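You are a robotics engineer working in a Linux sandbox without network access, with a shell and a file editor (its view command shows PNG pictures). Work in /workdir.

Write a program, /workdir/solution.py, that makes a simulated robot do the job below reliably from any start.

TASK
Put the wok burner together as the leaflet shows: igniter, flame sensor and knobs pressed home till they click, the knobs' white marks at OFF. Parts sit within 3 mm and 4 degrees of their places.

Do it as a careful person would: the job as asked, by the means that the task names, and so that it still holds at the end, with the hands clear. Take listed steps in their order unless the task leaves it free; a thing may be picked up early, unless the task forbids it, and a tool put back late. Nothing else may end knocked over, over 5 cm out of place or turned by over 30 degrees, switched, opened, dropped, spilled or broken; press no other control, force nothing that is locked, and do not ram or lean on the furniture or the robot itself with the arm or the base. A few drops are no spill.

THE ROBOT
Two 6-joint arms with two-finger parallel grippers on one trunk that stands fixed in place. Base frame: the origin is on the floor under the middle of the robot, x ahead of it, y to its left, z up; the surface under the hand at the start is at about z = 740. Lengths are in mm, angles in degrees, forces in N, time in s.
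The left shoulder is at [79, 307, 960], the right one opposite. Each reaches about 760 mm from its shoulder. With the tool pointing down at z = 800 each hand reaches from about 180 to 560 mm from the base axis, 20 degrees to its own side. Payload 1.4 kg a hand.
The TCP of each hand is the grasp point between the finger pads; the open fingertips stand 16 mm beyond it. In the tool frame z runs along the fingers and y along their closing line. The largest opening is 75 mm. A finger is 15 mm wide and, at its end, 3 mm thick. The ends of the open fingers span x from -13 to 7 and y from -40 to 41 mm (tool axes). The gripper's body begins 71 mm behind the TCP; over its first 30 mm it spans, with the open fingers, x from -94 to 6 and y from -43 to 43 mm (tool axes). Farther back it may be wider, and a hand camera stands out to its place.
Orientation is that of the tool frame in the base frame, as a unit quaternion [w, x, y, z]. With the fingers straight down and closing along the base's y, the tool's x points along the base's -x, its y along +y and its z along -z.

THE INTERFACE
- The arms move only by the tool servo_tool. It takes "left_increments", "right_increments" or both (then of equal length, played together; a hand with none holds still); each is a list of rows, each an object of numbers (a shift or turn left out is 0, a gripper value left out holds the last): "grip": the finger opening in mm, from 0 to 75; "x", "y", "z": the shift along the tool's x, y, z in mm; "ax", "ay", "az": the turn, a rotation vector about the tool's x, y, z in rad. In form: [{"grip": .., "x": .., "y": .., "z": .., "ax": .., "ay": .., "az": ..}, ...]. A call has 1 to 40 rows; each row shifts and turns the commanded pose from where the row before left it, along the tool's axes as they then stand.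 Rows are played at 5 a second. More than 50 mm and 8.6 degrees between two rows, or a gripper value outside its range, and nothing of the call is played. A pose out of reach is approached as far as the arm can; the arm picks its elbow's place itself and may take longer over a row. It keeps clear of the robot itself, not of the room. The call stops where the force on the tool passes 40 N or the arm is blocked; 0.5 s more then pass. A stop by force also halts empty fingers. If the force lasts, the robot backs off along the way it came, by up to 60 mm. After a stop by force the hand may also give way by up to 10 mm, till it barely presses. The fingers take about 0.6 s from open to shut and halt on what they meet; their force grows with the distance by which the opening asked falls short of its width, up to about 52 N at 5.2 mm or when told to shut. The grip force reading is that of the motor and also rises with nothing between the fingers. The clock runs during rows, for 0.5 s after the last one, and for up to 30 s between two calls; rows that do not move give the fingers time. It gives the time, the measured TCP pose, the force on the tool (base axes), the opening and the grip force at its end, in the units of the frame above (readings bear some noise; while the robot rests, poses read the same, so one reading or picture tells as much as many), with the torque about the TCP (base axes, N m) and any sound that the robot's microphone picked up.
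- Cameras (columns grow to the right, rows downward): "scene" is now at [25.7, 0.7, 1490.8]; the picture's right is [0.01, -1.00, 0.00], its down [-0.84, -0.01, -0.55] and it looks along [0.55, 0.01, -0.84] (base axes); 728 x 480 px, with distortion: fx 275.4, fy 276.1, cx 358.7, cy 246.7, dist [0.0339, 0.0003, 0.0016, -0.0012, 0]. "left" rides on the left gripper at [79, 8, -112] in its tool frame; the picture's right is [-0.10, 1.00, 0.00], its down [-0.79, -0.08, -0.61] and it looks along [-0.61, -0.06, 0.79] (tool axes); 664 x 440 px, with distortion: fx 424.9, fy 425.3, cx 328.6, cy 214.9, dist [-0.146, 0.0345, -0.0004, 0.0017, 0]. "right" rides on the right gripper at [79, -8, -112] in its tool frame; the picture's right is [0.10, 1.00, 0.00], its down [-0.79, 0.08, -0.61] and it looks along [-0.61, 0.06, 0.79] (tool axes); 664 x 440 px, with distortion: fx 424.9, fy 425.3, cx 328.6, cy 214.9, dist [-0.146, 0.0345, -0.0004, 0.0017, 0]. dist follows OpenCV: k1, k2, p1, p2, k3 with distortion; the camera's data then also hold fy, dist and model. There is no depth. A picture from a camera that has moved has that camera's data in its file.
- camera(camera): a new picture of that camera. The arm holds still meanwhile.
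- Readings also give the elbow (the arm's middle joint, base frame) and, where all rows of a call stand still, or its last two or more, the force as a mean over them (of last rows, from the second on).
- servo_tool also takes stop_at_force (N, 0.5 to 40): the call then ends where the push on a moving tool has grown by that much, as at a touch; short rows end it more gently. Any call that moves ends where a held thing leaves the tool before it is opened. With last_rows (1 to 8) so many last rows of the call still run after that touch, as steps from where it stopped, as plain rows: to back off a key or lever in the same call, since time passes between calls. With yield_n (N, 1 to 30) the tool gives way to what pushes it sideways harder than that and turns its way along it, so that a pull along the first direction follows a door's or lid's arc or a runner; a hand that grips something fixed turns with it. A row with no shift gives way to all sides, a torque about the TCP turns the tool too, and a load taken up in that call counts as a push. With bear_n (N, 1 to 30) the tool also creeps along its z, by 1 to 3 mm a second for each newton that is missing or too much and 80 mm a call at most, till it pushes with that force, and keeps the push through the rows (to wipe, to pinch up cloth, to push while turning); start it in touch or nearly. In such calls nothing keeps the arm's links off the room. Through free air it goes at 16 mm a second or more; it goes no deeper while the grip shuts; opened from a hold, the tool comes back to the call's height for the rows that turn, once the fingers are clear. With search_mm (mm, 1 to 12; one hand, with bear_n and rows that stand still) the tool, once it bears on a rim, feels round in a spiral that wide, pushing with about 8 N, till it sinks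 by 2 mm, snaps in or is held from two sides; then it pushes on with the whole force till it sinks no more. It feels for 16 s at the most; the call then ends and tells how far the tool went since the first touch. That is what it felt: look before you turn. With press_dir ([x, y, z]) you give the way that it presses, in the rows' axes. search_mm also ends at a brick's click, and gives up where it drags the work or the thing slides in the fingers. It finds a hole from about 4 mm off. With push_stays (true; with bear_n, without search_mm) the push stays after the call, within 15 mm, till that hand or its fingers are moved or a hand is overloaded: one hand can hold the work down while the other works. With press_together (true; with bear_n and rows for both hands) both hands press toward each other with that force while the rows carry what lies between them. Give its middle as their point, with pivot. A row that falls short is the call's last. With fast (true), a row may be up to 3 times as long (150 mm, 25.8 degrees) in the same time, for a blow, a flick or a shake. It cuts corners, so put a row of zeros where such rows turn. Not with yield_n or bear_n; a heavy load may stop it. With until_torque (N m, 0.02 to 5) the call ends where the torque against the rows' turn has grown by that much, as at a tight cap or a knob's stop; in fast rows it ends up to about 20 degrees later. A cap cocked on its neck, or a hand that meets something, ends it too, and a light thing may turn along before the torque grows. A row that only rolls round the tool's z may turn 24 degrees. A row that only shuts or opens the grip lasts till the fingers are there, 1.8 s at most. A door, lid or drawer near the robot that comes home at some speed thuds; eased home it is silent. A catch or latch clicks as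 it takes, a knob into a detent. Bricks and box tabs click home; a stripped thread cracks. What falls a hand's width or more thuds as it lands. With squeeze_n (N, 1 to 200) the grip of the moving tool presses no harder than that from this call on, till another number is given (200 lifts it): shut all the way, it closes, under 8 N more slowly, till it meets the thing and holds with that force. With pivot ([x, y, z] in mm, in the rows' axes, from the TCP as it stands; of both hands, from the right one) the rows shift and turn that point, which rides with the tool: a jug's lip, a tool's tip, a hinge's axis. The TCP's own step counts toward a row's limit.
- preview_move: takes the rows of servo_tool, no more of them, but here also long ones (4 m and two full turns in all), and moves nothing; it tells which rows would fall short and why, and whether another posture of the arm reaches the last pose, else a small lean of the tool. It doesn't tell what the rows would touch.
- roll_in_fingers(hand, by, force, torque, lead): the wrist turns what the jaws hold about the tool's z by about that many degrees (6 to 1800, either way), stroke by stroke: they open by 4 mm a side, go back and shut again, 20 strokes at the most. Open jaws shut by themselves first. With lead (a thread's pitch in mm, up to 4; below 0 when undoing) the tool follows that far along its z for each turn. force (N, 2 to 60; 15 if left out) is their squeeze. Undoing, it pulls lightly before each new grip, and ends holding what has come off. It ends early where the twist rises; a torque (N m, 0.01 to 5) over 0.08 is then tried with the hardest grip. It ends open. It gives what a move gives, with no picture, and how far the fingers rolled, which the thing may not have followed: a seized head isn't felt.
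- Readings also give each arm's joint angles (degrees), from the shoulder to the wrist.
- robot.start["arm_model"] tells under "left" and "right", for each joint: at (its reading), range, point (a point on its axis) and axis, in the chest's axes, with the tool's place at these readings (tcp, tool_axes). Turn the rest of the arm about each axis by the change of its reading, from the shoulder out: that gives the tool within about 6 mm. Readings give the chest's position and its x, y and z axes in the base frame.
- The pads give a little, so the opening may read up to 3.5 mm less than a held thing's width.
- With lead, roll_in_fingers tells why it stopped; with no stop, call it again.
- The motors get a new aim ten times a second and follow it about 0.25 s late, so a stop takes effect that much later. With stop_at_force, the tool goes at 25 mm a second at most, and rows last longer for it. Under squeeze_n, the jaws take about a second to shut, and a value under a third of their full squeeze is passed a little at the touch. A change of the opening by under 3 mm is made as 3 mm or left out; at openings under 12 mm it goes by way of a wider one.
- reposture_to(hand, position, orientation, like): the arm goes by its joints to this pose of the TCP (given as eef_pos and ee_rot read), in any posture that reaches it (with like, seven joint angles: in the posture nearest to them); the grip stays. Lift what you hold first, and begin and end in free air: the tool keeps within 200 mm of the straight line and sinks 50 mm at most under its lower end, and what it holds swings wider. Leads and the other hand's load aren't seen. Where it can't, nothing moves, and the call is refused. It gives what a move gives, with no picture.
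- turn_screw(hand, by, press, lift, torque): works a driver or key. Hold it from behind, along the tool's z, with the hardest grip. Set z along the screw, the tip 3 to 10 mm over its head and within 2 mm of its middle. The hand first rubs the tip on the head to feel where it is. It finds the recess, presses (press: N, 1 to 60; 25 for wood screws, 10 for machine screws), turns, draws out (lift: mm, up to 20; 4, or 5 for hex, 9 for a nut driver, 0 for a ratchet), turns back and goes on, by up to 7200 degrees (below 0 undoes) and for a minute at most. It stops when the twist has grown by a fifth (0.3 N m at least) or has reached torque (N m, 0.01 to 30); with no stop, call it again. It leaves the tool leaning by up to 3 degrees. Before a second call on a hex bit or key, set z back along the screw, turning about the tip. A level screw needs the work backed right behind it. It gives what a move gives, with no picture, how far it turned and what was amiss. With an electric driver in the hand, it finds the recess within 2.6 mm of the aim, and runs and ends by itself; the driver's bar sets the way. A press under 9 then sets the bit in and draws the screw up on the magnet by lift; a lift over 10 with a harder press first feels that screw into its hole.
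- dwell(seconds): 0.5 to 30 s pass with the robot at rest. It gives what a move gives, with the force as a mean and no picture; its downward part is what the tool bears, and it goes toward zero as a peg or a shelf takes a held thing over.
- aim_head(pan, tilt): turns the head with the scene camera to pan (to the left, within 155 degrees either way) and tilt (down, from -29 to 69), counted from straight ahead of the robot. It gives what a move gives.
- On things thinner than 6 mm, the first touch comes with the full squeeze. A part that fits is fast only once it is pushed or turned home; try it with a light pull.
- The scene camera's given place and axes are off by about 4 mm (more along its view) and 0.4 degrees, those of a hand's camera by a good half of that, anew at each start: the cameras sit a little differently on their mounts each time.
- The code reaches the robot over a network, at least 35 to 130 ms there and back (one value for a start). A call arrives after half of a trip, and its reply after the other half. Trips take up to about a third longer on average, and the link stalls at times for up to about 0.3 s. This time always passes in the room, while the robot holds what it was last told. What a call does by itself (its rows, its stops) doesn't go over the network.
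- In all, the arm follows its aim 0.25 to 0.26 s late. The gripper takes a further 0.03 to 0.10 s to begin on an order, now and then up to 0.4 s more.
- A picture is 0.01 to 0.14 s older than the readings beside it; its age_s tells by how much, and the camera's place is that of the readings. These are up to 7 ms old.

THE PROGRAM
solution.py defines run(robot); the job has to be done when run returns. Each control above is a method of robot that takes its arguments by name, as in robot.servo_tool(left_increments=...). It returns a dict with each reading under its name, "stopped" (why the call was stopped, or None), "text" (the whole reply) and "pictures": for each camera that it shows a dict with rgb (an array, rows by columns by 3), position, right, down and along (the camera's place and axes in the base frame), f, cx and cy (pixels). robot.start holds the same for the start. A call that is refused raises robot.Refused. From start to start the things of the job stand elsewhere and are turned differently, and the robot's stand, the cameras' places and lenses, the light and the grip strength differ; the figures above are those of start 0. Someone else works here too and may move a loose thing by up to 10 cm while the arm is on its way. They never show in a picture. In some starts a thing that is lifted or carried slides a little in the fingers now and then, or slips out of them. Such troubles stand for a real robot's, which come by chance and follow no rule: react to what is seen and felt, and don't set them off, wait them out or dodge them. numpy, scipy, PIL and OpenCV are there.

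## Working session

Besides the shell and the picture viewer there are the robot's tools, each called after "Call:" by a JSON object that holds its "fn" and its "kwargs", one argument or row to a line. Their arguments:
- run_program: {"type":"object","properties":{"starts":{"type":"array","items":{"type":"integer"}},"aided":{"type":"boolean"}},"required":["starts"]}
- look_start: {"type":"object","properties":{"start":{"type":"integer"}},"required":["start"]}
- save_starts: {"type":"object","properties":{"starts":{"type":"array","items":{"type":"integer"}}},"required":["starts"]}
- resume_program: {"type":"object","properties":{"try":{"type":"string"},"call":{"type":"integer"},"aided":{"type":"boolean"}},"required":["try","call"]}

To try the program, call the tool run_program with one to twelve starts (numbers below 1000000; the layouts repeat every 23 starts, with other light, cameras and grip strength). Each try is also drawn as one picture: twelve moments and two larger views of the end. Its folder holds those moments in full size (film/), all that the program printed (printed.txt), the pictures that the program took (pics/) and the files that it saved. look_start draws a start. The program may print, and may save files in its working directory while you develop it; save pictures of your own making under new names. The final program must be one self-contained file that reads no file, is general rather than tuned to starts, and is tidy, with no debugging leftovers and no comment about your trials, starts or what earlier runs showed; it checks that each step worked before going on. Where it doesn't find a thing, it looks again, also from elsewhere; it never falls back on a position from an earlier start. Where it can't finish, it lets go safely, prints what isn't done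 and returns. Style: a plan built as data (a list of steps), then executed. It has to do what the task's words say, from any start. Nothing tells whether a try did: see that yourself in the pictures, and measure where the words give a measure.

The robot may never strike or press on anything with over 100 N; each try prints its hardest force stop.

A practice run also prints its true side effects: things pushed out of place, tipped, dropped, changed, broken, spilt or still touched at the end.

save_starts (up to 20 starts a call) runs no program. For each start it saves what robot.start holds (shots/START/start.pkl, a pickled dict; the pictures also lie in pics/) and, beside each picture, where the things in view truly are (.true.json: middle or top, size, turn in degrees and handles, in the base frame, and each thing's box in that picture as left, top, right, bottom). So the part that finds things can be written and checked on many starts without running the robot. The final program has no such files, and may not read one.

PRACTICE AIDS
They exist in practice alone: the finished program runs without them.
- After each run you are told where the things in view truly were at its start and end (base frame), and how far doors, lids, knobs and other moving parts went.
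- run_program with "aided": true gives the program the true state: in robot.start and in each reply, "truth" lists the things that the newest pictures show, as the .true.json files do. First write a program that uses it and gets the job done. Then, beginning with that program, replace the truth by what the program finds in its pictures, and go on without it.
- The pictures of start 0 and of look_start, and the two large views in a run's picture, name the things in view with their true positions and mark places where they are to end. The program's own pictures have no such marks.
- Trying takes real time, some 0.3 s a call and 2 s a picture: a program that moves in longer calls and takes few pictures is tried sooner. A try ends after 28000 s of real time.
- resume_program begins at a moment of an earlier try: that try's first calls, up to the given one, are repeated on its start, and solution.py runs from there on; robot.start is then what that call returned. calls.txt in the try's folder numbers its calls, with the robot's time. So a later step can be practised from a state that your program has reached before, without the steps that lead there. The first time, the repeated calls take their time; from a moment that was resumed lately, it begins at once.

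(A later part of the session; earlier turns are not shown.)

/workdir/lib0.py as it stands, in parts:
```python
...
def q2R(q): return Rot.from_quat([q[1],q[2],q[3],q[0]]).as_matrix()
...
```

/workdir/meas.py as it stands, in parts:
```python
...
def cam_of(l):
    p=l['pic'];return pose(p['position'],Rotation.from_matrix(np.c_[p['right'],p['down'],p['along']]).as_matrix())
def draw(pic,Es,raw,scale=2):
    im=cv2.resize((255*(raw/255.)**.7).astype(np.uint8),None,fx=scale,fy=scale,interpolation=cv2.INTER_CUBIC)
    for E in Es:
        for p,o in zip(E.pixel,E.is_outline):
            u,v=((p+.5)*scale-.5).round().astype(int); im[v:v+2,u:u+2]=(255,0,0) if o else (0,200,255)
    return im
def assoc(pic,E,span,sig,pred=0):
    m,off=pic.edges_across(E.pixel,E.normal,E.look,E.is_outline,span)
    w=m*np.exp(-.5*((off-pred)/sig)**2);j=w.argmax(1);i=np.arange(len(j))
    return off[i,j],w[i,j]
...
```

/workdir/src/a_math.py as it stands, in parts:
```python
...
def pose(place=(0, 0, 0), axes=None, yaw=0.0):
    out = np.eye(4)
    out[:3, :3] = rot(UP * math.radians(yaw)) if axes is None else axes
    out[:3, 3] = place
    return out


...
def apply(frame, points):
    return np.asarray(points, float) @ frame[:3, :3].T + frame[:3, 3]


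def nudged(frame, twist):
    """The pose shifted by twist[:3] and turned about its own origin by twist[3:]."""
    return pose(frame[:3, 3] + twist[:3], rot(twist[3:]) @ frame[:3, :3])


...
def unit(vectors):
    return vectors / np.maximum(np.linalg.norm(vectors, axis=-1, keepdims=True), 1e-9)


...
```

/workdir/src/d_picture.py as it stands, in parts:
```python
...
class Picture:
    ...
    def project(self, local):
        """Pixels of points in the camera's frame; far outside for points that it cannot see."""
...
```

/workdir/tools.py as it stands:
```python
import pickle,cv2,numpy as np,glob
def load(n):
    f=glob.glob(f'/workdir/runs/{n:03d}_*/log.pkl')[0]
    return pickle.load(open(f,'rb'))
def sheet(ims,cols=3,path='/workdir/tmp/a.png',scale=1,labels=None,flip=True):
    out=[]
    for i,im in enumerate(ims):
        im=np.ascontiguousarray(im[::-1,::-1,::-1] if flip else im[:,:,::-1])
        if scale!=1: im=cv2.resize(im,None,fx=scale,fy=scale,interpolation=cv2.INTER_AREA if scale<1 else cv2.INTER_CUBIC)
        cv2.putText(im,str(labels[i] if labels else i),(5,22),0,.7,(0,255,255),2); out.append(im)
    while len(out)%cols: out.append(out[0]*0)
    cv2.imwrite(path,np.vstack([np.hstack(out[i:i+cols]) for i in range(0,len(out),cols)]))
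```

View /workdir/start0/pics/000_scene.png

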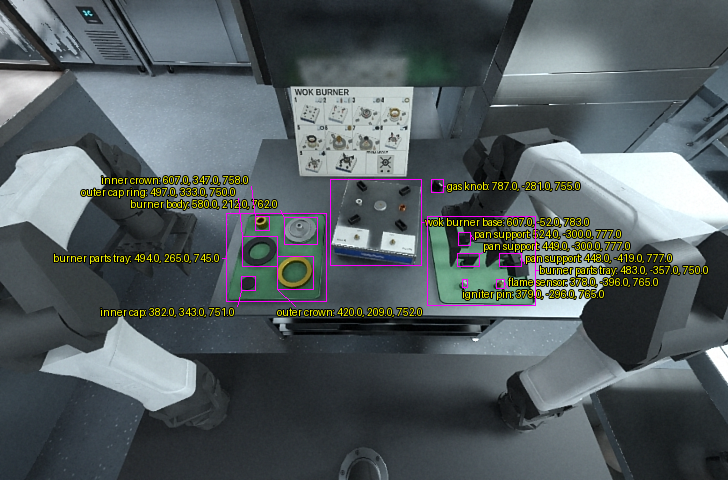

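```bash
cd /workdir && cat t2.py && cat e1.py && python -c "
from tools import *
D=load(9)
print([ (i,l['tag'],l['side']) for i,l in enumerate(D['log'])])
sheet([l['pic']['rgb'] for l in D['log'] if l['tag'] not in ('fingL','fingR')][:12],4,scale=0.6)
import pprint
pprint.pprint(D['start']['arm_model']['left'])
print(D['start'].keys())
pprint.pprint(D['log'][10]['truth'])
"
```

```text
from meas import *
import lib0
_,cams=pickle.load(open('tmp/ims.pkl','rb'));Ds={r:load(r) for r in (6,9)}
np.set_printoptions(suppress=True,linewidth=200)
for run in (6,9):
    rows=[]
    for (r,i),cam in cams:
        if r!=run or (r,i)==(9,23): continue
        D=Ds[r];l=D['log'][i];K=lib0.Kin(D['start'],l['side']);T=pose(l['p'],l['R']);mount=inv(T)@cam_of(l)
        e=gap(T,cam@inv(mount));p,R,P,A=K.frames(l['q']);J=K.jac(l['q'])
        com=[P[0],(P[1]+P[2])/2,(P[2]+P[3])/2,P[3],P[4],p+R@[-44,0,-100]];m=[0,1.3,1.0,.4,.4,.8]
        tau=np.array([sum(A[j]@np.cross(com[k]-P[j],[0,0,-9.81e-3*m[k]]) for k in range(j,6)) for j in range(6)])
        rows.append((e,J,tau,T));print(i,np.degrees(l['q']).round(0),e[:3].round(1),np.degrees(e[3:]).round(1),'dq',np.degrees(np.linalg.solve(J,e)).round(2),'tau',tau.round(1)[1:])
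    W=np.array([1,1,1,200,200,200])
    for name,f in (('offsets',lambda e,J,tau,T:J),('off+tool',lambda e,J,tau,T:np.c_[J,np.kron(np.eye(2),T[:3,:3])]),('off+tool+comp',lambda e,J,tau,T:np.c_[J,np.kron(np.eye(2),T[:3,:3]),(J*tau)[:,1:]]),('off+tool+comp+lash',lambda e,J,tau,T:np.c_[J,np.kron(np.eye(2),T[:3,:3]),(J*tau)[:,1:],(J*np.tanh(tau/.05))[:,3:]])):
        A=np.vstack([f(*r)*W[:,None] for r in rows]);b=np.concatenate([r[0]*W for r in rows]);n=A.shape[1]
        sd=np.array(([.03]*6+[1.5]*3+[.003]*3+[.01]*8)[:n])
        x=np.linalg.solve(A.T@A+np.diag(.5/sd**2),A.T@b);res=(b-A@x).reshape(-1,6)/W
        print(name,'res mm',res[:,:3].std(0).round(2),'deg',np.degrees(res[:,3:].std(0)).round(2),'x',np.degrees(x[:6]).round(2),x[6:9].round(1),np.degrees(x[9:]).round(2))
def run(robot):
    np.set_printoptions(suppress=True,linewidth=200)
    Rr=Arm(robot,'right');K=Rr.k
    Rr.move([400,-100,930],ori(25,10))
    Rr.move([480,-30,880],ori(32,20))
    q0=K.ik(Rr.cp,Rr.cR)
    def go(qs,**kw):
        Rr.play([K.fk(q) for q in qs],quiet=True,**kw)
        return np.degrees(K.ik(Rr.p,Rr.R,Rr.q)-q0).round(2)
    def dith(q,amp): return [q+np.radians(amp)*a for a in (1,-1,.8,-.8,.6,-.6,.4,-.4,.2,-.2,0)]
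    print('rest',go([q0]))
    for amp in (.5,1,.3): print('dith',amp,go(dith(q0,np.ones(6)*amp)),(Rr.p-Rr.cp).round(1))
    for a in (.1,.2,.3,.4,.5,.6,.8,1,1.2,1,.8,.6,.4,.2,0,-.2,-.4,-.6,-.8,-.6,-.4,-.2,0):
        print(a,go([q0+np.radians(a)*np.array([1,-1,1,1,1,1])])*[1,-1,1,1,1,1],Rr.F)
    print('descents')
    R=ori(32,20);P=np.array([480,-30,880.])
    for mode in ('plain','dither.2','dither.4'):
        Rr.move(P+[0,0,15],R,quiet=True);q=K.ik(Rr.cp,R);go(dith(q,np.ones(6)*.5));print(mode,(Rr.p-Rr.cp).round(1))
        for z in (12,9,6,3):
            if mode=='plain': Rr.move(P+[0,0,z],R,step=1)
            else:
                a=np.radians(float(mode[6:]));go([K.ik(P+[0,0,z+3-3*min(k,4)/4],R)+a*(-1)**k*min(1,(7-k)/3) for k in range(1,8)]);print((Rr.p-Rr.cp).round(1))
    # stiffness: press on the table in front of the base
    Rr.move([330,-20,860],ori(45,10));Rr.grip(0);R=ori(45,10)
    for z in (770,760,752,746,740,730,720,710,700,720,740,760,800):
        Rr.move([330,-20,z],R,step=10);qc=K.ik(Rr.cp,Rr.cR);J=K.jac(Rr.q)
        print('    dq',np.degrees(qc-K.ik(Rr.p,Rr.R,Rr.q)).round(2),'tau',(J.T@np.r_[Rr.F/1000,Rr.d['right_wrist_torque']]).round(2))
    Rr.move([330,-20,770],R)
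    d=Rr.play([(Rr.cp,Rr.cR)]*10,bear_n=20);print(d['text'].split('head pan')[1],Rr.p)
    Rr.move(Rr.p+[0,0,50],Rr.R)
    save(robot)
[(0, 'fingL', 'left'), (1, 'fingL', 'left'), (2, 'fingL', 'left'), (3, 'fingL', 'left'), (4, 'other', 'left'), (5, 'other', 'left'), (6, 'other', 'left'), (7, 'other', 'left'), (8, 'fingR', 'right'), (9, 'fingR', 'right'), (10, 'fingR', 'right'), (11, 'fingR', 'right'), (12, 'rtray', 'right'), (13, 'rtray', 'right'), (14, 'rtray', 'right'), (15, 'rtray', 'right'), (16, 'rtray', 'right'), (17, 'rtray', 'right'), (18, 'rtray', 'right'), (19, 'rtray', 'right'), (20, 'rtray', 'right'), (21, 'rtray', 'right'), (22, 'rtray', 'right'), (23, 'rtray', 'right'), (24, 'rtray', 'right'), (25, 'rtray', 'right'), (26, 'rtray', 'right'), (27, 'rtray', 'right'), (28, 'rtray', 'right')]
{'at': [-25.49, 5.24, 0.0, 96.57, 77.85, 90.5, -25.34],
 'axis': [[0.0, 0.0, -1.0],
          [-0.4303, 0.9027, 0.0],
          [0.0, 0.0, 0.0],
          [-0.4303, 0.9027, 0.0],
          [-0.4303, 0.9027, 0.0],
          [0.9027, 0.4303, 0.0059],
          [-0.0016, -0.0104, 0.9999]],
 'point': [[60.0, 300.0, -40.9],
           [78.1, 308.6, 0.0],
           [78.1, 308.6, 0.0],
           [99.8, 319.0, 262.9],
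           [327.4, 427.4, 271.5],
           [363.4, 444.6, 197.7],
           [327.8, 428.0, 162.2]],
 'range': [[-148.0, 173.0],
           [-88.0, 118.0],
           [0.0, 0.0],
           [2.0, 175.0],
           [-88.0, 88.0],
           [2.0, 178.0],
           [-118.0, 118.0]],
 'slides': [False, False, False, False, False, False, False],
 'tcp': [284.0, 429.3, 31.1],
 'tool_axes': [[-1.0, -0.0026, -0.0016],
               [-0.0026, 0.9999, 0.0104],
               [0.0016, 0.0104, -0.9999]]}
dict_keys(['stopped', 'text', 'time_s', 'left_eef_pos', 'left_ee_rot', 'left_wrist_force', 'left_wrist_torque', 'left_opening', 'left_grasp_force', 'left_joint angles', 'left_elbow', 'right_eef_pos', 'right_ee_rot', 'right_wrist_force', 'right_wrist_torque', 'right_opening', 'right_grasp_force', 'right_joint angles', 'right_elbow', 'chest position', 'chest axes', 'head pan, tilt', 'truth', 'arm_model'])
[{'centre': [595.0, 7.0, 783.0],
  'foot_top_z': [740.0, 826.0],
  'name': 'wok burner base',
  'size': [260.0, 290.0, 86.0],
  'tilt': 0,
  'yaw': -89.0},
 {'centre': [542.0, 242.0, 762.0],
  'foot_top_z': [744.0, 780.0],
  'name': 'burner body',
  'size': [104.0, 104.0, 36.0],
  'tilt': 0,
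  'yaw': -96.0},
 {'centre': [383.0, 258.0, 752.0],
  'foot_top_z': [744.0, 761.0],
  'name': 'outer crown',
  'size': [104.0, 104.0, 17.0],
  'tilt': 0,
  'yaw': -96.0},
 {'centre': [474.0, 373.0, 750.0],
  'foot_top_z': [744.0, 757.0],
  'name': 'outer cap ring',
  'size': [108.0, 108.0, 13.0],
  'tilt': 0,
  'yaw': -96.0},
 {'centre': [585.0, 374.0, 758.0],
  'foot_top_z': [744.0, 772.0],
  'name': 'inner crown',
  'size': [38.0, 38.0, 28.0],
  'tilt': 0,
  'yaw': -96.0},
 {'centre': [361.0, 396.0, 751.0],
  'foot_top_z': [744.0, 758.0],
  'name': 'inner cap',
  'size': [42.0, 42.0, 14.0],
  'tilt': 0,
  'yaw': -96.0},
 {'centre': [410.0, -248.0, 777.0],
  'foot_top_z': [744.0, 810.0],
  'name': 'pan support',
  'size': [75.0, 12.0, 66.0],
  'tilt': 0,
  'yaw': -90.0},
 {'centre': [410.0, -368.0, 777.0],
  'foot_top_z': [744.0, 810.0],
  'name': 'pan support',
  'size': [75.0, 12.0, 66.0],
  'tilt': 0,
  'yaw': -90.0},
 {'centre': [485.0, -248.0, 777.0],
  'foot_top_z': [744.0, 810.0],
  'name': 'pan support',
  'size': [75.0, 12.0, 66.0],
  'tilt': 0,
  'yaw': -90.0},
 {'centre': [485.0, -368.0, 777.0],
  'foot_top_z': [744.0, 810.0],
  'name': 'pan support',
  'size': [75.0, 12.0, 66.0],
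  'tilt': 0,
  'yaw': -90.0},
 {'centre': [340.0, -245.0, 765.0],
  'foot_top_z': [744.0, 786.0],
  'name': 'igniter pin',
  'size': [12.0, 12.0, 42.0],
  'tilt': 0,
  'yaw': -90.0},
 {'centre': [340.0, -345.0, 765.0],
  'foot_top_z': [744.0, 786.0],
  'name': 'flame sensor',
  'size': [12.0, 12.0, 42.0],
  'tilt': 0,
  'yaw': -90.0},
 {'centre': [580.0, -232.0, 759.0],
  'foot_top_z': [744.0, 774.0],
  'name': 'gas knob',
  'size': [42.0, 42.0, 30.0],
  'tilt': 0,
  'yaw': -89.0},
 {'centre': [581.0, -376.0, 759.0],
  'foot_top_z': [744.0, 774.0],
  'name': 'gas knob',
  'size': [42.0, 42.0, 30.0],
  'tilt': 0,
  'yaw': 51.0},
 {'centre': [463.0, 306.0, 745.0],
  'foot_top_z': [740.0, 751.0],
  'name': 'burner parts tray',
  'size': [270.0, 320.0, 11.0],
  'tilt': 0,
  'yaw': -96.0},
 {'centre': [856.0, 76.0, 873.0],
  'foot_top_z': [740.0, 1005.0],
  'name': 'wok burner leaflet',
  'size': [420.0, 193.0, 265.0],
  'tilt': 0,
  'yaw': -90.0}]
```

View /workdir/tmp/a.png

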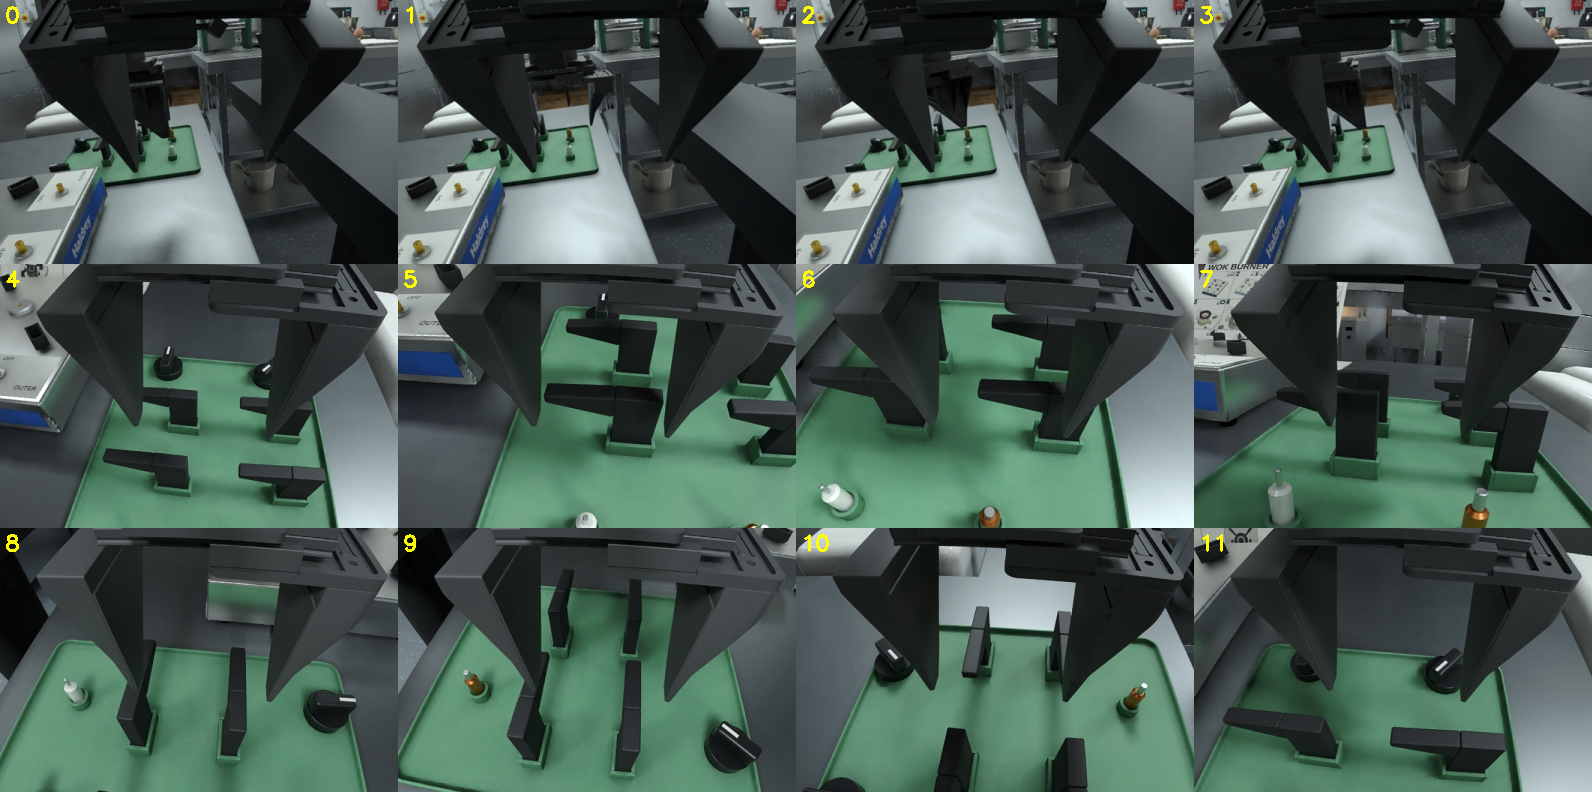

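```bash
cd /workdir && cat > t3.py <<'E'
from meas import *
import lib0
np.set_printoptions(suppress=True,linewidth=200,precision=2)
ims=[]
for s in range(23):
    d=pickle.load(open(f'shots/{s}/start.pkl','rb'))
    o=[]
    for side in ('left','right'):
        T=pose(d[side+'_eef_pos'],lib0.q2R(d[side+'_ee_rot']));c=cam_of(dict(pic=d['pictures'][side]));m=inv(T)@c
        o.append(np.r_[m[:3,3],m[:3,2],d['pictures'][side]['f']])
        if s in (1,5) : ims.append(d['pictures'][side]['rgb'])
    if s<8: print(s,*o)
sheet([(255*(im/255.)**.6).astype(np.uint8) for im in ims],2,scale=1.3)
E
python t3.py
```

```text
0 [  79.39    8.79 -112.06   -0.61   -0.06    0.79  424.9 ] [  79.91   -7.59 -112.19   -0.61    0.06    0.79  424.9 ]
1 [  80.72    7.17 -111.85   -0.61   -0.06    0.79  424.9 ] [  78.97   -8.16 -111.91   -0.61    0.06    0.79  424.9 ]
2 [  78.6     7.27 -111.81   -0.61   -0.06    0.79  424.9 ] [  79.32   -7.17 -112.15   -0.61    0.06    0.79  424.9 ]
3 [  79.14    8.93 -112.1    -0.61   -0.06    0.79  424.9 ] [  80.     -7.56 -111.71   -0.61    0.06    0.79  424.9 ]
4 [  80.54    8.5  -112.03   -0.61   -0.06    0.79  424.9 ] [  79.78   -8.02 -111.99   -0.61    0.06    0.79  424.9 ]
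5 [  79.79    6.79 -111.94   -0.61   -0.06    0.79  424.9 ] [  78.95   -7.56 -112.08   -0.61    0.06    0.79  424.9 ]
6 [  80.29    7.3  -111.92   -0.61   -0.06    0.79  424.9 ] [  79.17   -7.91 -111.99   -0.61    0.06    0.79  424.9 ]
7 [  80.54    8.87 -112.03   -0.61   -0.06    0.79  424.9 ] [  79.39   -8.13 -112.     -0.61    0.06    0.79  424.9 ]
```

View /workdir/tmp/a.png

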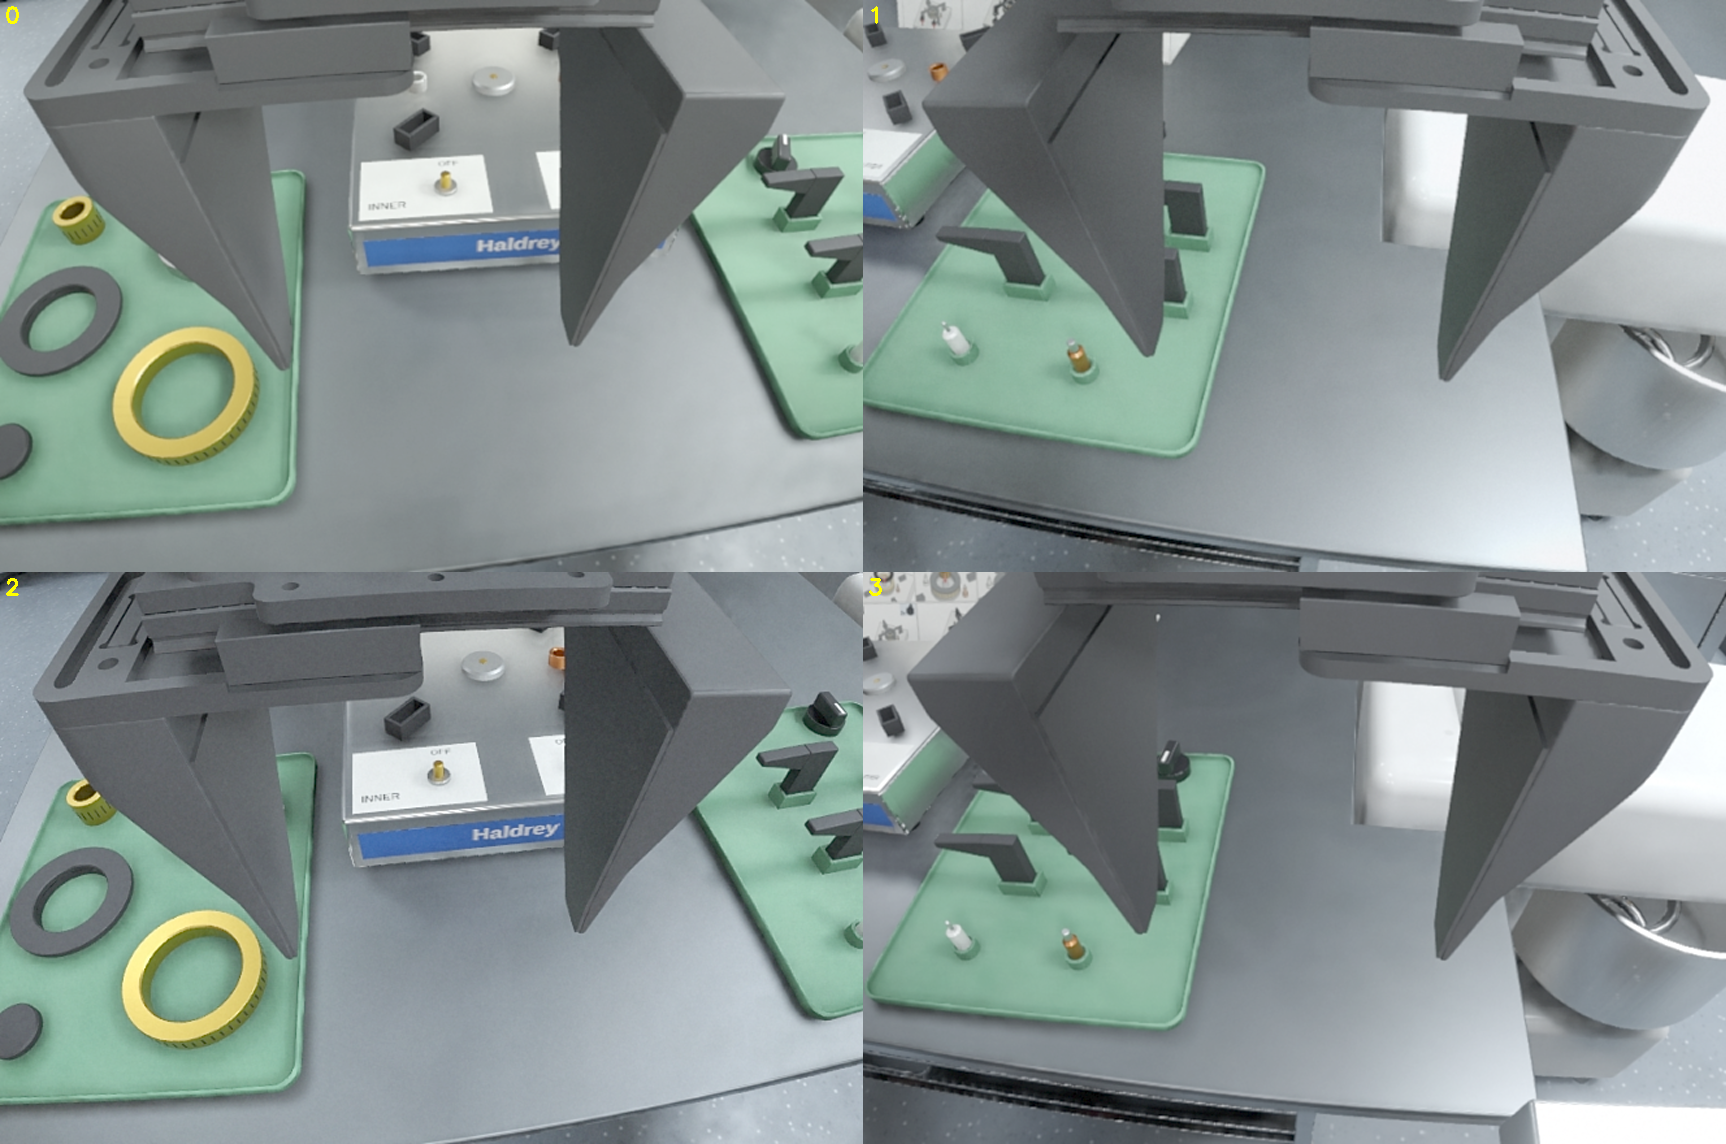

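```bash
cd /workdir && cat > t3.py <<'E'
from meas import *
import lib0
from scipy.optimize import least_squares
np.set_printoptions(suppress=True,linewidth=200,precision=2)
obs=[];k=0
for s in range(23):
    d=pickle.load(open(f'shots/{s}/start.pkl','rb'))
    for side in ('left','right'):
        T=pose(d[side+'_eef_pos'],lib0.q2R(d[side+'_ee_rot']));m=inv(T)@cam_of(dict(pic=d['pictures'][side]))
        obs.append((k,Picture(d['pictures'][side]),m,d[side+'_opening'],d['pictures'][side]['rgb'],1));k+=1
D=load(9)
for i,l in enumerate(D['log']):
    if l['tag'] in('fingL','fingR'):
        obs.append((k+(l['side']=='right'),Picture(l['pic']),inv(pose(l['p'],l['R']))@cam_of(l),l['opening'],l['pic']['rgb'],3))
K=k+2
# far inner edge: x at z ; near outer edge: x,y at z
za=[16,8,-5,-19,-36];zb=[16,4,-10,-19,-36,-48]
p=np.r_[[-1,-11,-22,-32,-47],[3,5,7,8,8,8],[2,3.5,5.5,7,15,22],16.]
p0=p.copy()
def samples(p,op):
    A=np.c_[p[:5],np.zeros(5),za];B=np.c_[p[5:11],p[11:17],zb];A[0,2]=B[0,2]=p[17]
    out=[]
    for sg in (1,-1):
        for L,o in ((A,[-1,-.3,.5]),(B,[0,1,0]),(np.array([A[0],B[0]]),[0,0,1])):
            if L is A and op<40: continue
            L=(L+[0,op/2,0])*[1,sg,1]
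            for a,b in zip(L[:-1],L[1:]):
                for t in ((.15,.38,.62,.85) if len(L)>2 else (.4,.6)): out.append(np.r_[a+(b-a)*t,unit(b-a),np.array(o)*[1,sg,1],L is not None and o[0]==-1])
    return np.array(out)
def proj(pic,m,S):
    b=inv(m);px=pic.project(apply(b,S[:,:3]));t=pic.project(apply(b,S[:,:3]+.1*S[:,3:6]))-px;n=unit(t[:,::-1]*[-1,1])
    n*=np.sign(((pic.project(apply(b,S[:,:3]+.1*S[:,6:9]))-px)*n).sum(1))[:,None]
    return px,n
M=np.zeros((K,6));sd=np.array([1.5,1.5,1.5,.004,.004,.004])
for sig in (8,6,4,3,2,2,1.5,1.2,1.2,1):
    n=len(p)+6*K;H=np.zeros((n,n));g=np.zeros(n);rs=[]
    for k,pic,m,op,_,wt in obs:
        S=samples(p,op);px,nr=proj(pic,nudged(m,M[k]),S)
        E=Edges(None,px,nr,None,np.full(len(px),BLACK),np.ones(len(px),bool));d,w=assoc(pic,E,int(3*sig),sig)
        J=np.zeros((len(px),n))
        for j in range(len(p)):
            q=p.copy();q[j]+=.05;J[:,j]=((pic.project(apply(inv(nudged(m,M[k])),samples(q,op)[:,:3]))-px)*nr).sum(1)/.05
        for j in range(6):
            e=M[k].copy();e[j]+=sd[j]*.01;J[:,len(p)+6*k+j]=((pic.project(apply(inv(nudged(m,e)),S[:,:3]))-px)*nr).sum(1)/(sd[j]*.01)
        w=w*wt;H+=J.T@(J*w[:,None]);g+=J.T@(w*d);rs.append(np.sqrt((w*d*d).sum()/w.sum()))
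    W=np.r_[np.full(len(p),1/3**2),np.tile(1/sd**2,K)]*.5
    x=np.linalg.solve(H+np.diag(W),g-W*np.r_[p-p0,M.ravel()]);p+=x[:len(p)];M+=x[len(p):].reshape(-1,6)
    print(sig,np.median(rs).round(2),p)
print(M.mean(0),M.std(0)*[1,1,1,57,57,57]);print(M[:8,:3].T)
ims=[]
for k,pic,m,op,raw,_ in [obs[i] for i in (2,3,11,46,48,49,51,52,53)]:
    px,nr=proj(pic,nudged(m,M[k]),samples(p,op));im=draw(pic,[Edges(None,px,nr,None,None,np.ones(len(px),bool))],raw);ims.append(im[300:760,150:1180])
sheet(ims[:6],2,scale=.85)
E
python t3.py
```

```text
8 5.01 [ -1.61 -11.63 -21.83 -29.65 -39.97   7.32   6.76   7.77   8.64   8.89   8.36   1.01   3.3    5.4    7.33  14.43  20.26  14.82]
6 1.33 [ -3.83 -10.93 -20.94 -29.41 -39.79   9.84   7.55   8.01   8.98   9.07   9.32  -0.29   3.41   5.38   6.91  14.08  18.8   13.92]
4 0.67 [ -4.17 -10.45 -20.75 -29.18 -39.75   9.     8.16   8.02   9.07   9.04   9.34   0.09   3.04   5.44   6.74  14.05  18.68  14.21]
3 0.47 [ -4.22 -10.14 -20.52 -28.98 -39.59   8.77   8.19   8.01   9.03   9.03   9.25   0.13   2.97   5.38   6.65  13.9   18.63  13.91]
2 0.33 [ -4.2  -10.03 -20.38 -28.86 -39.62   8.78   8.22   8.06   9.05   9.1    9.26   0.12   2.93   5.34   6.59  13.77  18.56  13.8 ]
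2 0.31 [ -4.19  -9.94 -20.35 -28.81 -39.56   8.75   8.23   8.09   9.04   9.14   9.26   0.13   2.9    5.31   6.56  13.7   18.52  13.74]
1.5 0.29 [ -4.21  -9.96 -20.35 -28.81 -39.61   8.76   8.21   8.1    9.07   9.19   9.31   0.11   2.92   5.3    6.53  13.65  18.47  13.75]
1.2 0.27 [ -4.2  -10.02 -20.39 -28.83 -39.68   8.76   8.22   8.12   9.12   9.24   9.35   0.11   2.93   5.3    6.5   13.62  18.45  13.81]
1.2 0.26 [ -4.21 -10.03 -20.39 -28.84 -39.68   8.77   8.22   8.12   9.13   9.24   9.35   0.1    2.94   5.3    6.5   13.62  18.45  13.8 ]
1 0.25 [ -4.17 -10.08 -20.42 -28.87 -39.74   8.75   8.24   8.13   9.17   9.27   9.39   0.12   2.94   5.3    6.48  13.62  18.44  13.88]
[-0.12 -0.22 -1.03 -0.   -0.   -0.  ] [1.79 1.42 1.89 0.2  0.12 0.17]
[[ 3.89 -3.33  0.59 -1.66  0.5  -2.11 -4.5  -1.99]
 [-2.27 -0.62 -0.77  0.02 -0.43 -0.26 -1.82  0.95]
 [-4.41 -1.26 -0.95  0.51 -1.38  0.16  1.97  2.09]]
```

View /workdir/tmp/a.png

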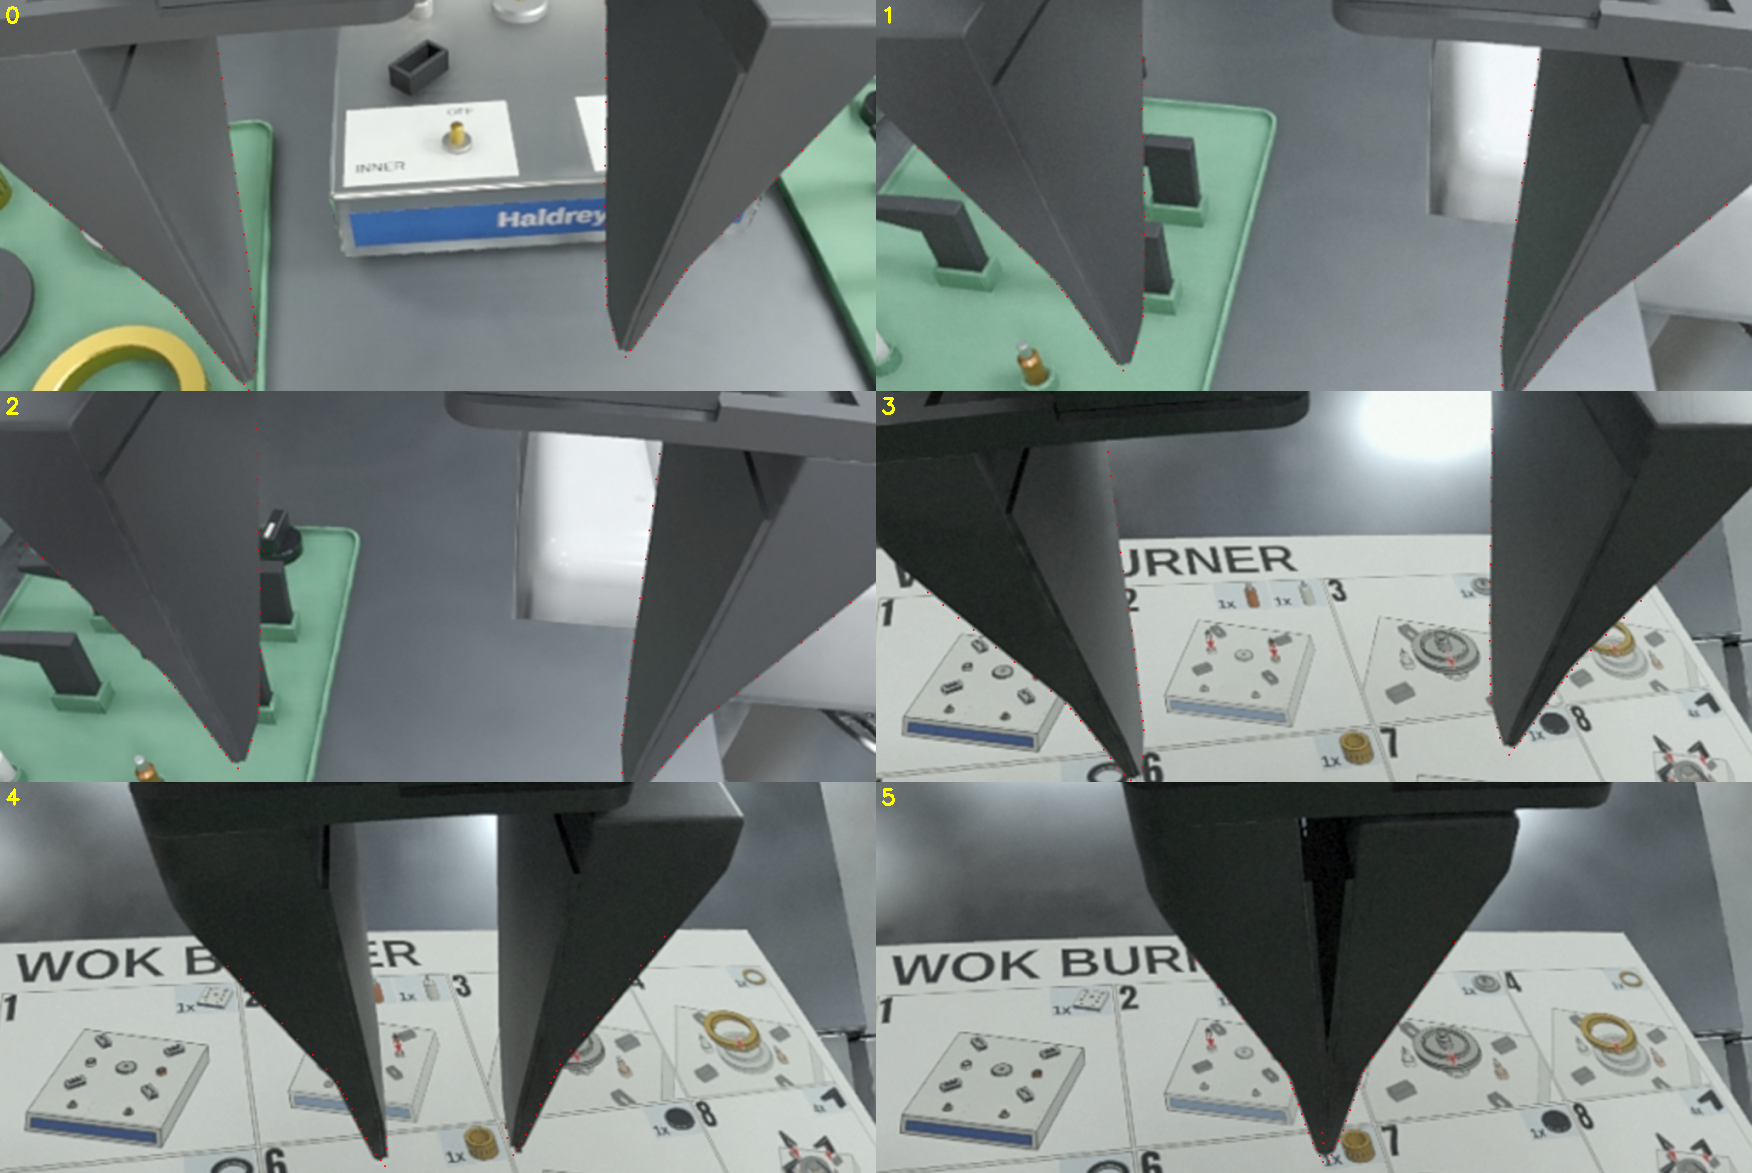

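```bash
cd /workdir && python t2.py | grep -v '^[0-9]' ; grep -A1 -E "^r \[330" runs/010_start13/printed.txt | cut -c1-170 | head -30; python - <<'E'
import json,glob,numpy as np
for s in range(23):
    f=glob.glob(f'/workdir/shots/{s}/**/*.true.json',recursive=True)
    th={}
    for g in f:
        j=json.load(open(g)); j=j if isinstance(j,list) else j.get('things',j)
        for t in j: th[(t['name'],tuple(t['centre']))]=t
    T=list(th.values())
    b=[t for t in T if 'base' in t['name']];tr=sorted([t for t in T if 'tray' in t['name']],key=lambda t:-t['centre'][1])
    print(s,[(*map(int,t['centre'][:2]),int(t['yaw'])) for t in b+tr],[(*map(int,t['centre'][:2]),int(t['yaw']),int(np.hypot(t['centre'][0]-60,t['centre'][1]+300))) for t in T if 'knob' in t['name']])
E
```

```text
offsets res mm [0.97 1.46 0.6 ] deg [0.26 0.41 0.1 ] x [ 0.77 -0.29  0.79 -0.42  1.23 -1.44] [] []
off+tool res mm [0.86 1.34 0.53] deg [0.23 0.41 0.1 ] x [ 0.56 -0.02  0.72 -0.65  1.08 -1.61] [-0.  -1.6 -1.9] [-0.11  0.09  0.04]
off+tool+comp res mm [0.87 1.32 0.59] deg [0.23 0.36 0.1 ] x [ 0.56 -0.7   1.13 -0.68  1.12 -1.61] [ 0.1 -1.7 -0.4] [-0.07  0.11  0.04  0.04 -0.09  0.5  -0.41  0.  ]
off+tool+comp+lash res mm [0.85 1.26 0.59] deg [0.22 0.36 0.11] x [ 0.54 -0.68  1.   -0.18  1.15 -1.63] [ 0.2 -1.9 -0.3] [-0.05  0.1   0.04  0.04 -0.07  0.66 -0.02  0.   -0.59 -0.18  0.  ]
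offsets res mm [1.12 0.78 1.29] deg [0.21 0.19 0.17] x [ 0.4  -1.04  1.39 -1.22  0.69 -0.09] [] []
off+tool res mm [0.9  0.65 0.96] deg [0.2  0.21 0.17] x [ 0.28 -0.6   1.12 -1.3   0.64 -0.21] [ 0.7  1.1 -2.1] [ 0.06 -0.16 -0.01]
off+tool+comp res mm [0.72 0.62 0.56] deg [0.19 0.24 0.17] x [ 0.29 -1.83  1.37 -1.3   0.67 -0.2 ] [ 0.4  1.1 -0.1] [ 0.02 -0.13 -0.01  0.08 -0.02  0.44  0.17  0.  ]
off+tool+comp+lash res mm [0.72 0.62 0.56] deg [0.19 0.24 0.17] x [ 0.29 -1.83  1.37 -1.18  0.67 -0.2 ] [ 0.4  1.1 -0.1] [ 0.02 -0.13 -0.01  0.08 -0.02  0.44  0.14  0.   -0.12  0.03  0.  ]
r [330. -20. 860.] e [ 1.1 -0.3 -0.9] [-0.1  0.3 -0.2] F [1.8 2.2 1.1]  
r grip 0 0.0 37.7 [-0.2  0.3 -0.4]
r [330. -20. 770.] e [2.8 2.  4.5] [ 0.2 -0.2 -0. ] F [-0.2 -0.4  0.7]  
    dq [ 0.07  0.2   0.9  -0.81 -0.03  0.07] tau [-0.06 -0.18  0.02  0.1   0.04  0.  ]
r [330. -20. 760.] e [2.5 2.5 3.7] [ 0.2 -0.2 -0. ] F [-0.9 -0.7  1.8]  
    dq [-0.01  0.1   0.88 -0.69 -0.05 -0.01] tau [ 0.05 -0.43  0.11  0.3  -0.05  0.02]
r [330. -20. 752.] e [2.  2.  5.1] [ 0.2 -0.2 -0. ] F [0.1 0.2 3.8]  
    dq [-0.01  0.43  0.68 -0.81 -0.05 -0.01] tau [ 0.02 -1.48 -0.86 -0.07 -0.    0.01]
r [330. -20. 746.] e [ 1.7  2.3 10.7] [ 0.2 -0.2  0.1] F [-3.4 -4.3  5.2]  
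    dq [-0.08  1.21  0.84 -1.76 -0.05  0.02] tau [-0.19 -0.85  1.14  1.31  0.08 -0.05]
r [330. -20. 740.] e [ 1.8  2.2 16.7] [ 0.2 -0.2 -0. ] F [-1.9 -1.8  8. ]  
    dq [-0.05  2.07  0.98 -2.75 -0.06 -0.05] tau [ 0.08 -2.44 -0.53  0.64 -0.01 -0.03]
r [330. -20. 730.] e [ 2.1  1.8 26.3] [ 0.  -0.2 -0. ] F [-2.7 -4.3 14.1]  
    dq [-0.01  3.38  1.31 -4.55 -0.11 -0.  ] tau [-0.39 -4.2  -0.75  1.25  0.19 -0.07]
r [330. -20. 720.] e [ 1.9  1.9 35.9] [ 0.  -0.2 -0. ] F [-5.4 -5.  18.7]  
    dq [-0.04  4.85  1.35 -6.06 -0.11 -0.03] tau [ 0.16 -5.44 -0.71  1.82 -0.05  0.01]
r [330. -20. 710.] e [ 1.9  1.8 45.1] [-0.2  0.1 -0.1] F [-5.1 -5.5 25. ]  
    dq [-0.01  6.03  1.8  -8.06 -0.08 -0.06] tau [-0.03 -7.72 -1.83  1.93  0.02 -0.04]
r [330. -20. 700.] e [ 1.6  2.3 54.7] [-0.8  0.6  0. ] F [-6.  -6.6 30.7]  
    dq [ -0.11   6.97   2.81 -10.77  -0.13  -0.05] tau [-0.07 -9.51 -2.29  2.43  0.06 -0.05]
r [330. -20. 720.] e [ 2.8  1.5 35.8] [-0.4  0.4 -0.2] F [-1.1  0.9 17.2]  
    dq [ 0.13  4.24  2.46 -7.28 -0.03 -0.03] tau [ 0.51 -6.22 -3.15  0.25 -0.2   0.1 ]
r [330. -20. 740.] e [ 2.2  1.6 16.9] [-0.1 -0.1 -0. ] F [ 0.2 -0.3  7.9]  
    dq [-0.    1.9   1.35 -3.26 -0.16  0.  ] tau [-0.13 -2.84 -1.44  0.12  0.08 -0.03]
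r [330. -20. 760.] e [ 1.9  0.9 -2.2] [-0.2  0.1 -0.1] F [ 2.1  2.6 -1.1]  
    dq [ 0.08 -0.8   0.86 -0.29 -0.06  0.03] tau [ 0.11 -0.27 -1.12 -0.82 -0.11  0.04]
r [330. -20. 800.] e [ 0.3 -0.8 -2.1] [-0.3  0.2 -0.1] F [-0.2 -1.  -1.1]  
    dq [ 0.1  -0.43  0.18 -0.08 -0.01  0.05] tau [-0.21  0.54  0.55  0.2   0.06 -0.02]
r [330. -20. 770.] e [0.9 1.3 2.9] [ 0.2 -0.2  0.1] F [0.5 0.7 1.3]  
r [330. -20. 770.] e [  2.    1.9 -14. ] [-1.   0.9 -0.1] F [-4.5 -4.  16.9]  
0 [(607, -52, -99), (494, 265, -89), (483, -357, -91)] [(787, -281, 121, 727)]
1 [(605, -4, -93), (449, 315, -90), (445, -305, -90)] [(561, -288, -119, 501), (648, -298, -134, 588)]
2 [(612, -5, -97), (494, 317, -89), (495, -305, -90)] [(693, -283, -151, 633), (630, -385, -167, 576)]
3 [(631, 16, -87), (505, 317, -93), (491, -305, -91)] [(700, -230, -134, 643), (619, -356, 60, 561)]
4 [(625, 51, 177), (495, 355, -90), (495, -255, -90)] [(622, -210, 42, 569), (731, -224, 60, 675)]
5 [(642, 55, -92), (500, 362, -92), (486, -249, -88)] [(693, -185, 18, 643), (622, -312, 88, 562)]
6 [(616, 109, -91), (488, 414, -90), (483, -201, -89)] [(708, -119, 165, 672), (604, -262, 141, 545)]
7 [(630, 51, -92), (487, 352, -87), (495, -255, -90)] [(689, -182, 38, 639), (630, -319, 140, 570)]
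8 [(603, 110, -93), (451, 412, -95), (445, -205, -90)] [(567, -294, -142, 507)]
9 [(626, 46, -87), (501, 359, -83), (495, -255, -90)] [(621, -160, -42, 578), (701, -264, 93, 642)]
10 [(637, 48, -95), (505, 363, -88), (495, -255, -90)] [(610, -237, 89, 553), (599, -344, 71, 540)]
11 [(600, 102, -93), (454, 415, -85), (438, -207, -87)] [(571, -163, -92, 529), (642, -216, 50, 588)]
12 [(616, 9, -88), (495, 305, -90), (495, -305, -90)] [(630, -208, 134, 577)]
13 [(595, 7, -89), (463, 306, -96), (445, -305, -90)] [(580, -232, -89, 524), (581, -376, 51, 526)]
14 [(639, 49, -91), (517, 353, -96), (495, -255, -90)] [(700, -280, 119, 640), (600, -263, 19, 541)]
15 [(635, -2, -94), (499, 317, -88), (495, -305, -90)] [(700, -308, -88, 640), (630, -370, -16, 574)]
16 [(615, 52, -82), (496, 353, -89), (495, -255, -90)] [(605, -195, -90, 555), (694, -294, 31, 634)]
17 [(652, 117, -91), (495, 405, -90), (495, -205, -90)] [(724, -234, -102, 667), (627, -312, 126, 567)]
18 [(597, 97, -92), (508, 401, -86), (491, -199, -88)] [(729, -122, 44, 692), (610, -275, 67, 550)]
19 [(637, 97, -82), (491, 407, -91), (495, -205, -90)] [(697, -158, -21, 652), (619, -193, 106, 569)]
20 [(606, 150, -93), (487, 450, -90), (495, -155, -90)] [(627, -132, -12, 591), (754, -211, 7, 699)]
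21 [(649, 108, -86), (494, 412, -89), (485, -208, -92)] [(694, -167, -69, 647), (614, -249, -124, 556)]
22 [(658, 53, 5), (508, 357, -90), (495, -255, -90)] [(624, -154, 19, 582), (608, -241, -40, 551)]
```

```bash
cd /workdir && head -52 runs/010_start13/printed.txt | cut -c1-150
```

```text
r [ 400. -100.  930.] e [-2.  2.  3.] [ 0.1  0.2 -0.2] F [-2.4 -2.1 -1.6]  
r [480. -30. 880.] e [-1.7 -1.5  0.2] [-0.3 -0.1 -0.2] F [-5.8 -4.  -1. ]  
rest [ 0.07 -0.68  1.1  -0.44  0.42  0.28]
dith 0.5 [ 0.05 -0.26 -0.01 -0.07  0.07 -0.15] [0.5 0.5 2.3]
dith 1 [ 0.03 -0.34  0.01 -0.02  0.1   0.04] [0.4 0.3 2.8]
dith 0.3 [-0.08 -0.09  0.56 -0.36 -0.08 -0.12] [-0.5 -1.  -1.8]
0.1 [ 0.08 -0.04  0.32 -0.12  0.05  0.02] [-0.8 -0.4 -0.6]
0.2 [0.14 0.16 0.4  0.01 0.07 0.08] [ 4.2  2.5 -0.1]
0.3 [-0.05  0.11  0.36  0.1  -0.01  0.01] [0.6 0.8 1. ]
0.4 [0.14 0.1  0.18 0.27 0.04 0.09] [6.7 3.1 0.6]
0.5 [ 0.31  0.01 -0.61  1.33  0.44  0.07] [-0.7 -1.1 -0.8]
0.6 [ 0.33  0.21 -0.34  1.12  0.37  0.1 ] [6.1 3.9 1. ]
0.8 [0.55 0.35 0.5  0.91 0.43 0.35] [1.5 1.1 0.4]
1 [0.92 0.7  0.87 1.2  1.2  0.85] [-5.1 -3.9 -1.1]
1.2 [0.9  0.72 0.7  1.62 1.13 0.85] [-1.3 -1.8 -1.5]
1 [0.86 0.94 1.44 0.62 1.16 0.91] [1.5 1.1 0.8]
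0.8 [0.64 0.78 0.79 0.95 1.05 0.93] [-6.4 -3.9 -0.5]
0.6 [0.57 0.92 0.86 0.45 0.63 0.3 ] [-0.4 -0.3 -0.2]
0.4 [ 0.5   0.48 -0.02  0.89  0.6   0.23] [-0.2  1.1 -0.1]
0.2 [0.24 0.44 0.29 0.1  0.33 0.25] [2.4 2.  0.8]
0 [ 0.06  0.12 -0.22  0.43  0.34  0.06] [-1.9 -1.2 -0.9]
-0.2 [-0.11 -0.18 -0.69  0.14 -0.03  0.07] [-0.6  0.3 -0.2]
-0.4 [-0.24 -0.58 -1.21  0.29  0.03 -0.08] [-3.3 -2.  -1.3]
-0.6 [-0.53 -0.48 -0.8  -0.64 -0.53 -0.55] [3.5 2.3 0.6]
-0.8 [-0.52 -0.84 -1.22 -0.3  -0.38 -0.57] [-2.8 -0.7  0. ]
-0.6 [-0.48 -0.64 -0.51 -0.69 -0.39 -0.49] [0.9 1.1 0.1]
-0.4 [-0.37 -0.55 -0.33 -0.79 -0.38 -0.53] [0.2 0.6 0.2]
-0.2 [-0.28 -0.59 -0.18 -0.6  -0.33 -0.42] [ 0.4  1.5 -1.1]
0 [-0.21 -0.4  -0.25 -0.12 -0.37 -0.34] [ 1.9  0.5 -0.2]
descents
plain [ 1.6  0.4 -0.5]
r [480. -30. 892.] e [ 0.5 -0.5 -1.1] [-0.1  0.1  0.2] F [6.9 3.3 1.1]  
r [480. -30. 889.] e [ 0.7 -0.4  0. ] [-0.1  0.1  0.2] F [ 1.   1.1 -0.2]  
r [480. -30. 886.] e [0.7 0.  1.3] [-0.1 -0.1  0.2] F [4.7 3.1 0.2]  
r [480. -30. 883.] e [ 0.  -0.2  0.1] [-0.  -0.   0.2] F [6.4 4.  0.1]  
dither.2 [0.2 0.4 0.8]
[ 0.9  0.5 -0.3]
[1.  0.1 0.6]
[ 1.  -0.3 -1.4]
[0.5 0.4 0.3]
dither.4 [ 1.  -1.6 -0.8]
[ 0.8 -0.3  1.6]
[ 1.6 -0.1  0.7]
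[-1.1 -0.7 -1.7]
[ 1.3 -0.1  0.1]
r [330. -20. 860.] e [ 1.1 -0.3 -0.9] [-0.1  0.3 -0.2] F [1.8 2.2 1.1]  
r grip 0 0.0 37.7 [-0.2  0.3 -0.4]
r [330. -20. 770.] e [2.8 2.  4.5] [ 0.2 -0.2 -0. ] F [-0.2 -0.4  0.7]  
    dq [ 0.07  0.2   0.9  -0.81 -0.03  0.07] tau [-0.06 -0.18  0.02  0.1   0.04  0.  ]
r [330. -20. 760.] e [2.5 2.5 3.7] [ 0.2 -0.2 -0. ] F [-0.9 -0.7  1.8]  
    dq [-0.01  0.1   0.88 -0.69 -0.05 -0.01] tau [ 0.05 -0.43  0.11  0.3  -0.05  0.02]
r [330. -20. 752.] e [2.  2.  5.1] [ 0.2 -0.2 -0. ] F [0.1 0.2 3.8]  
```

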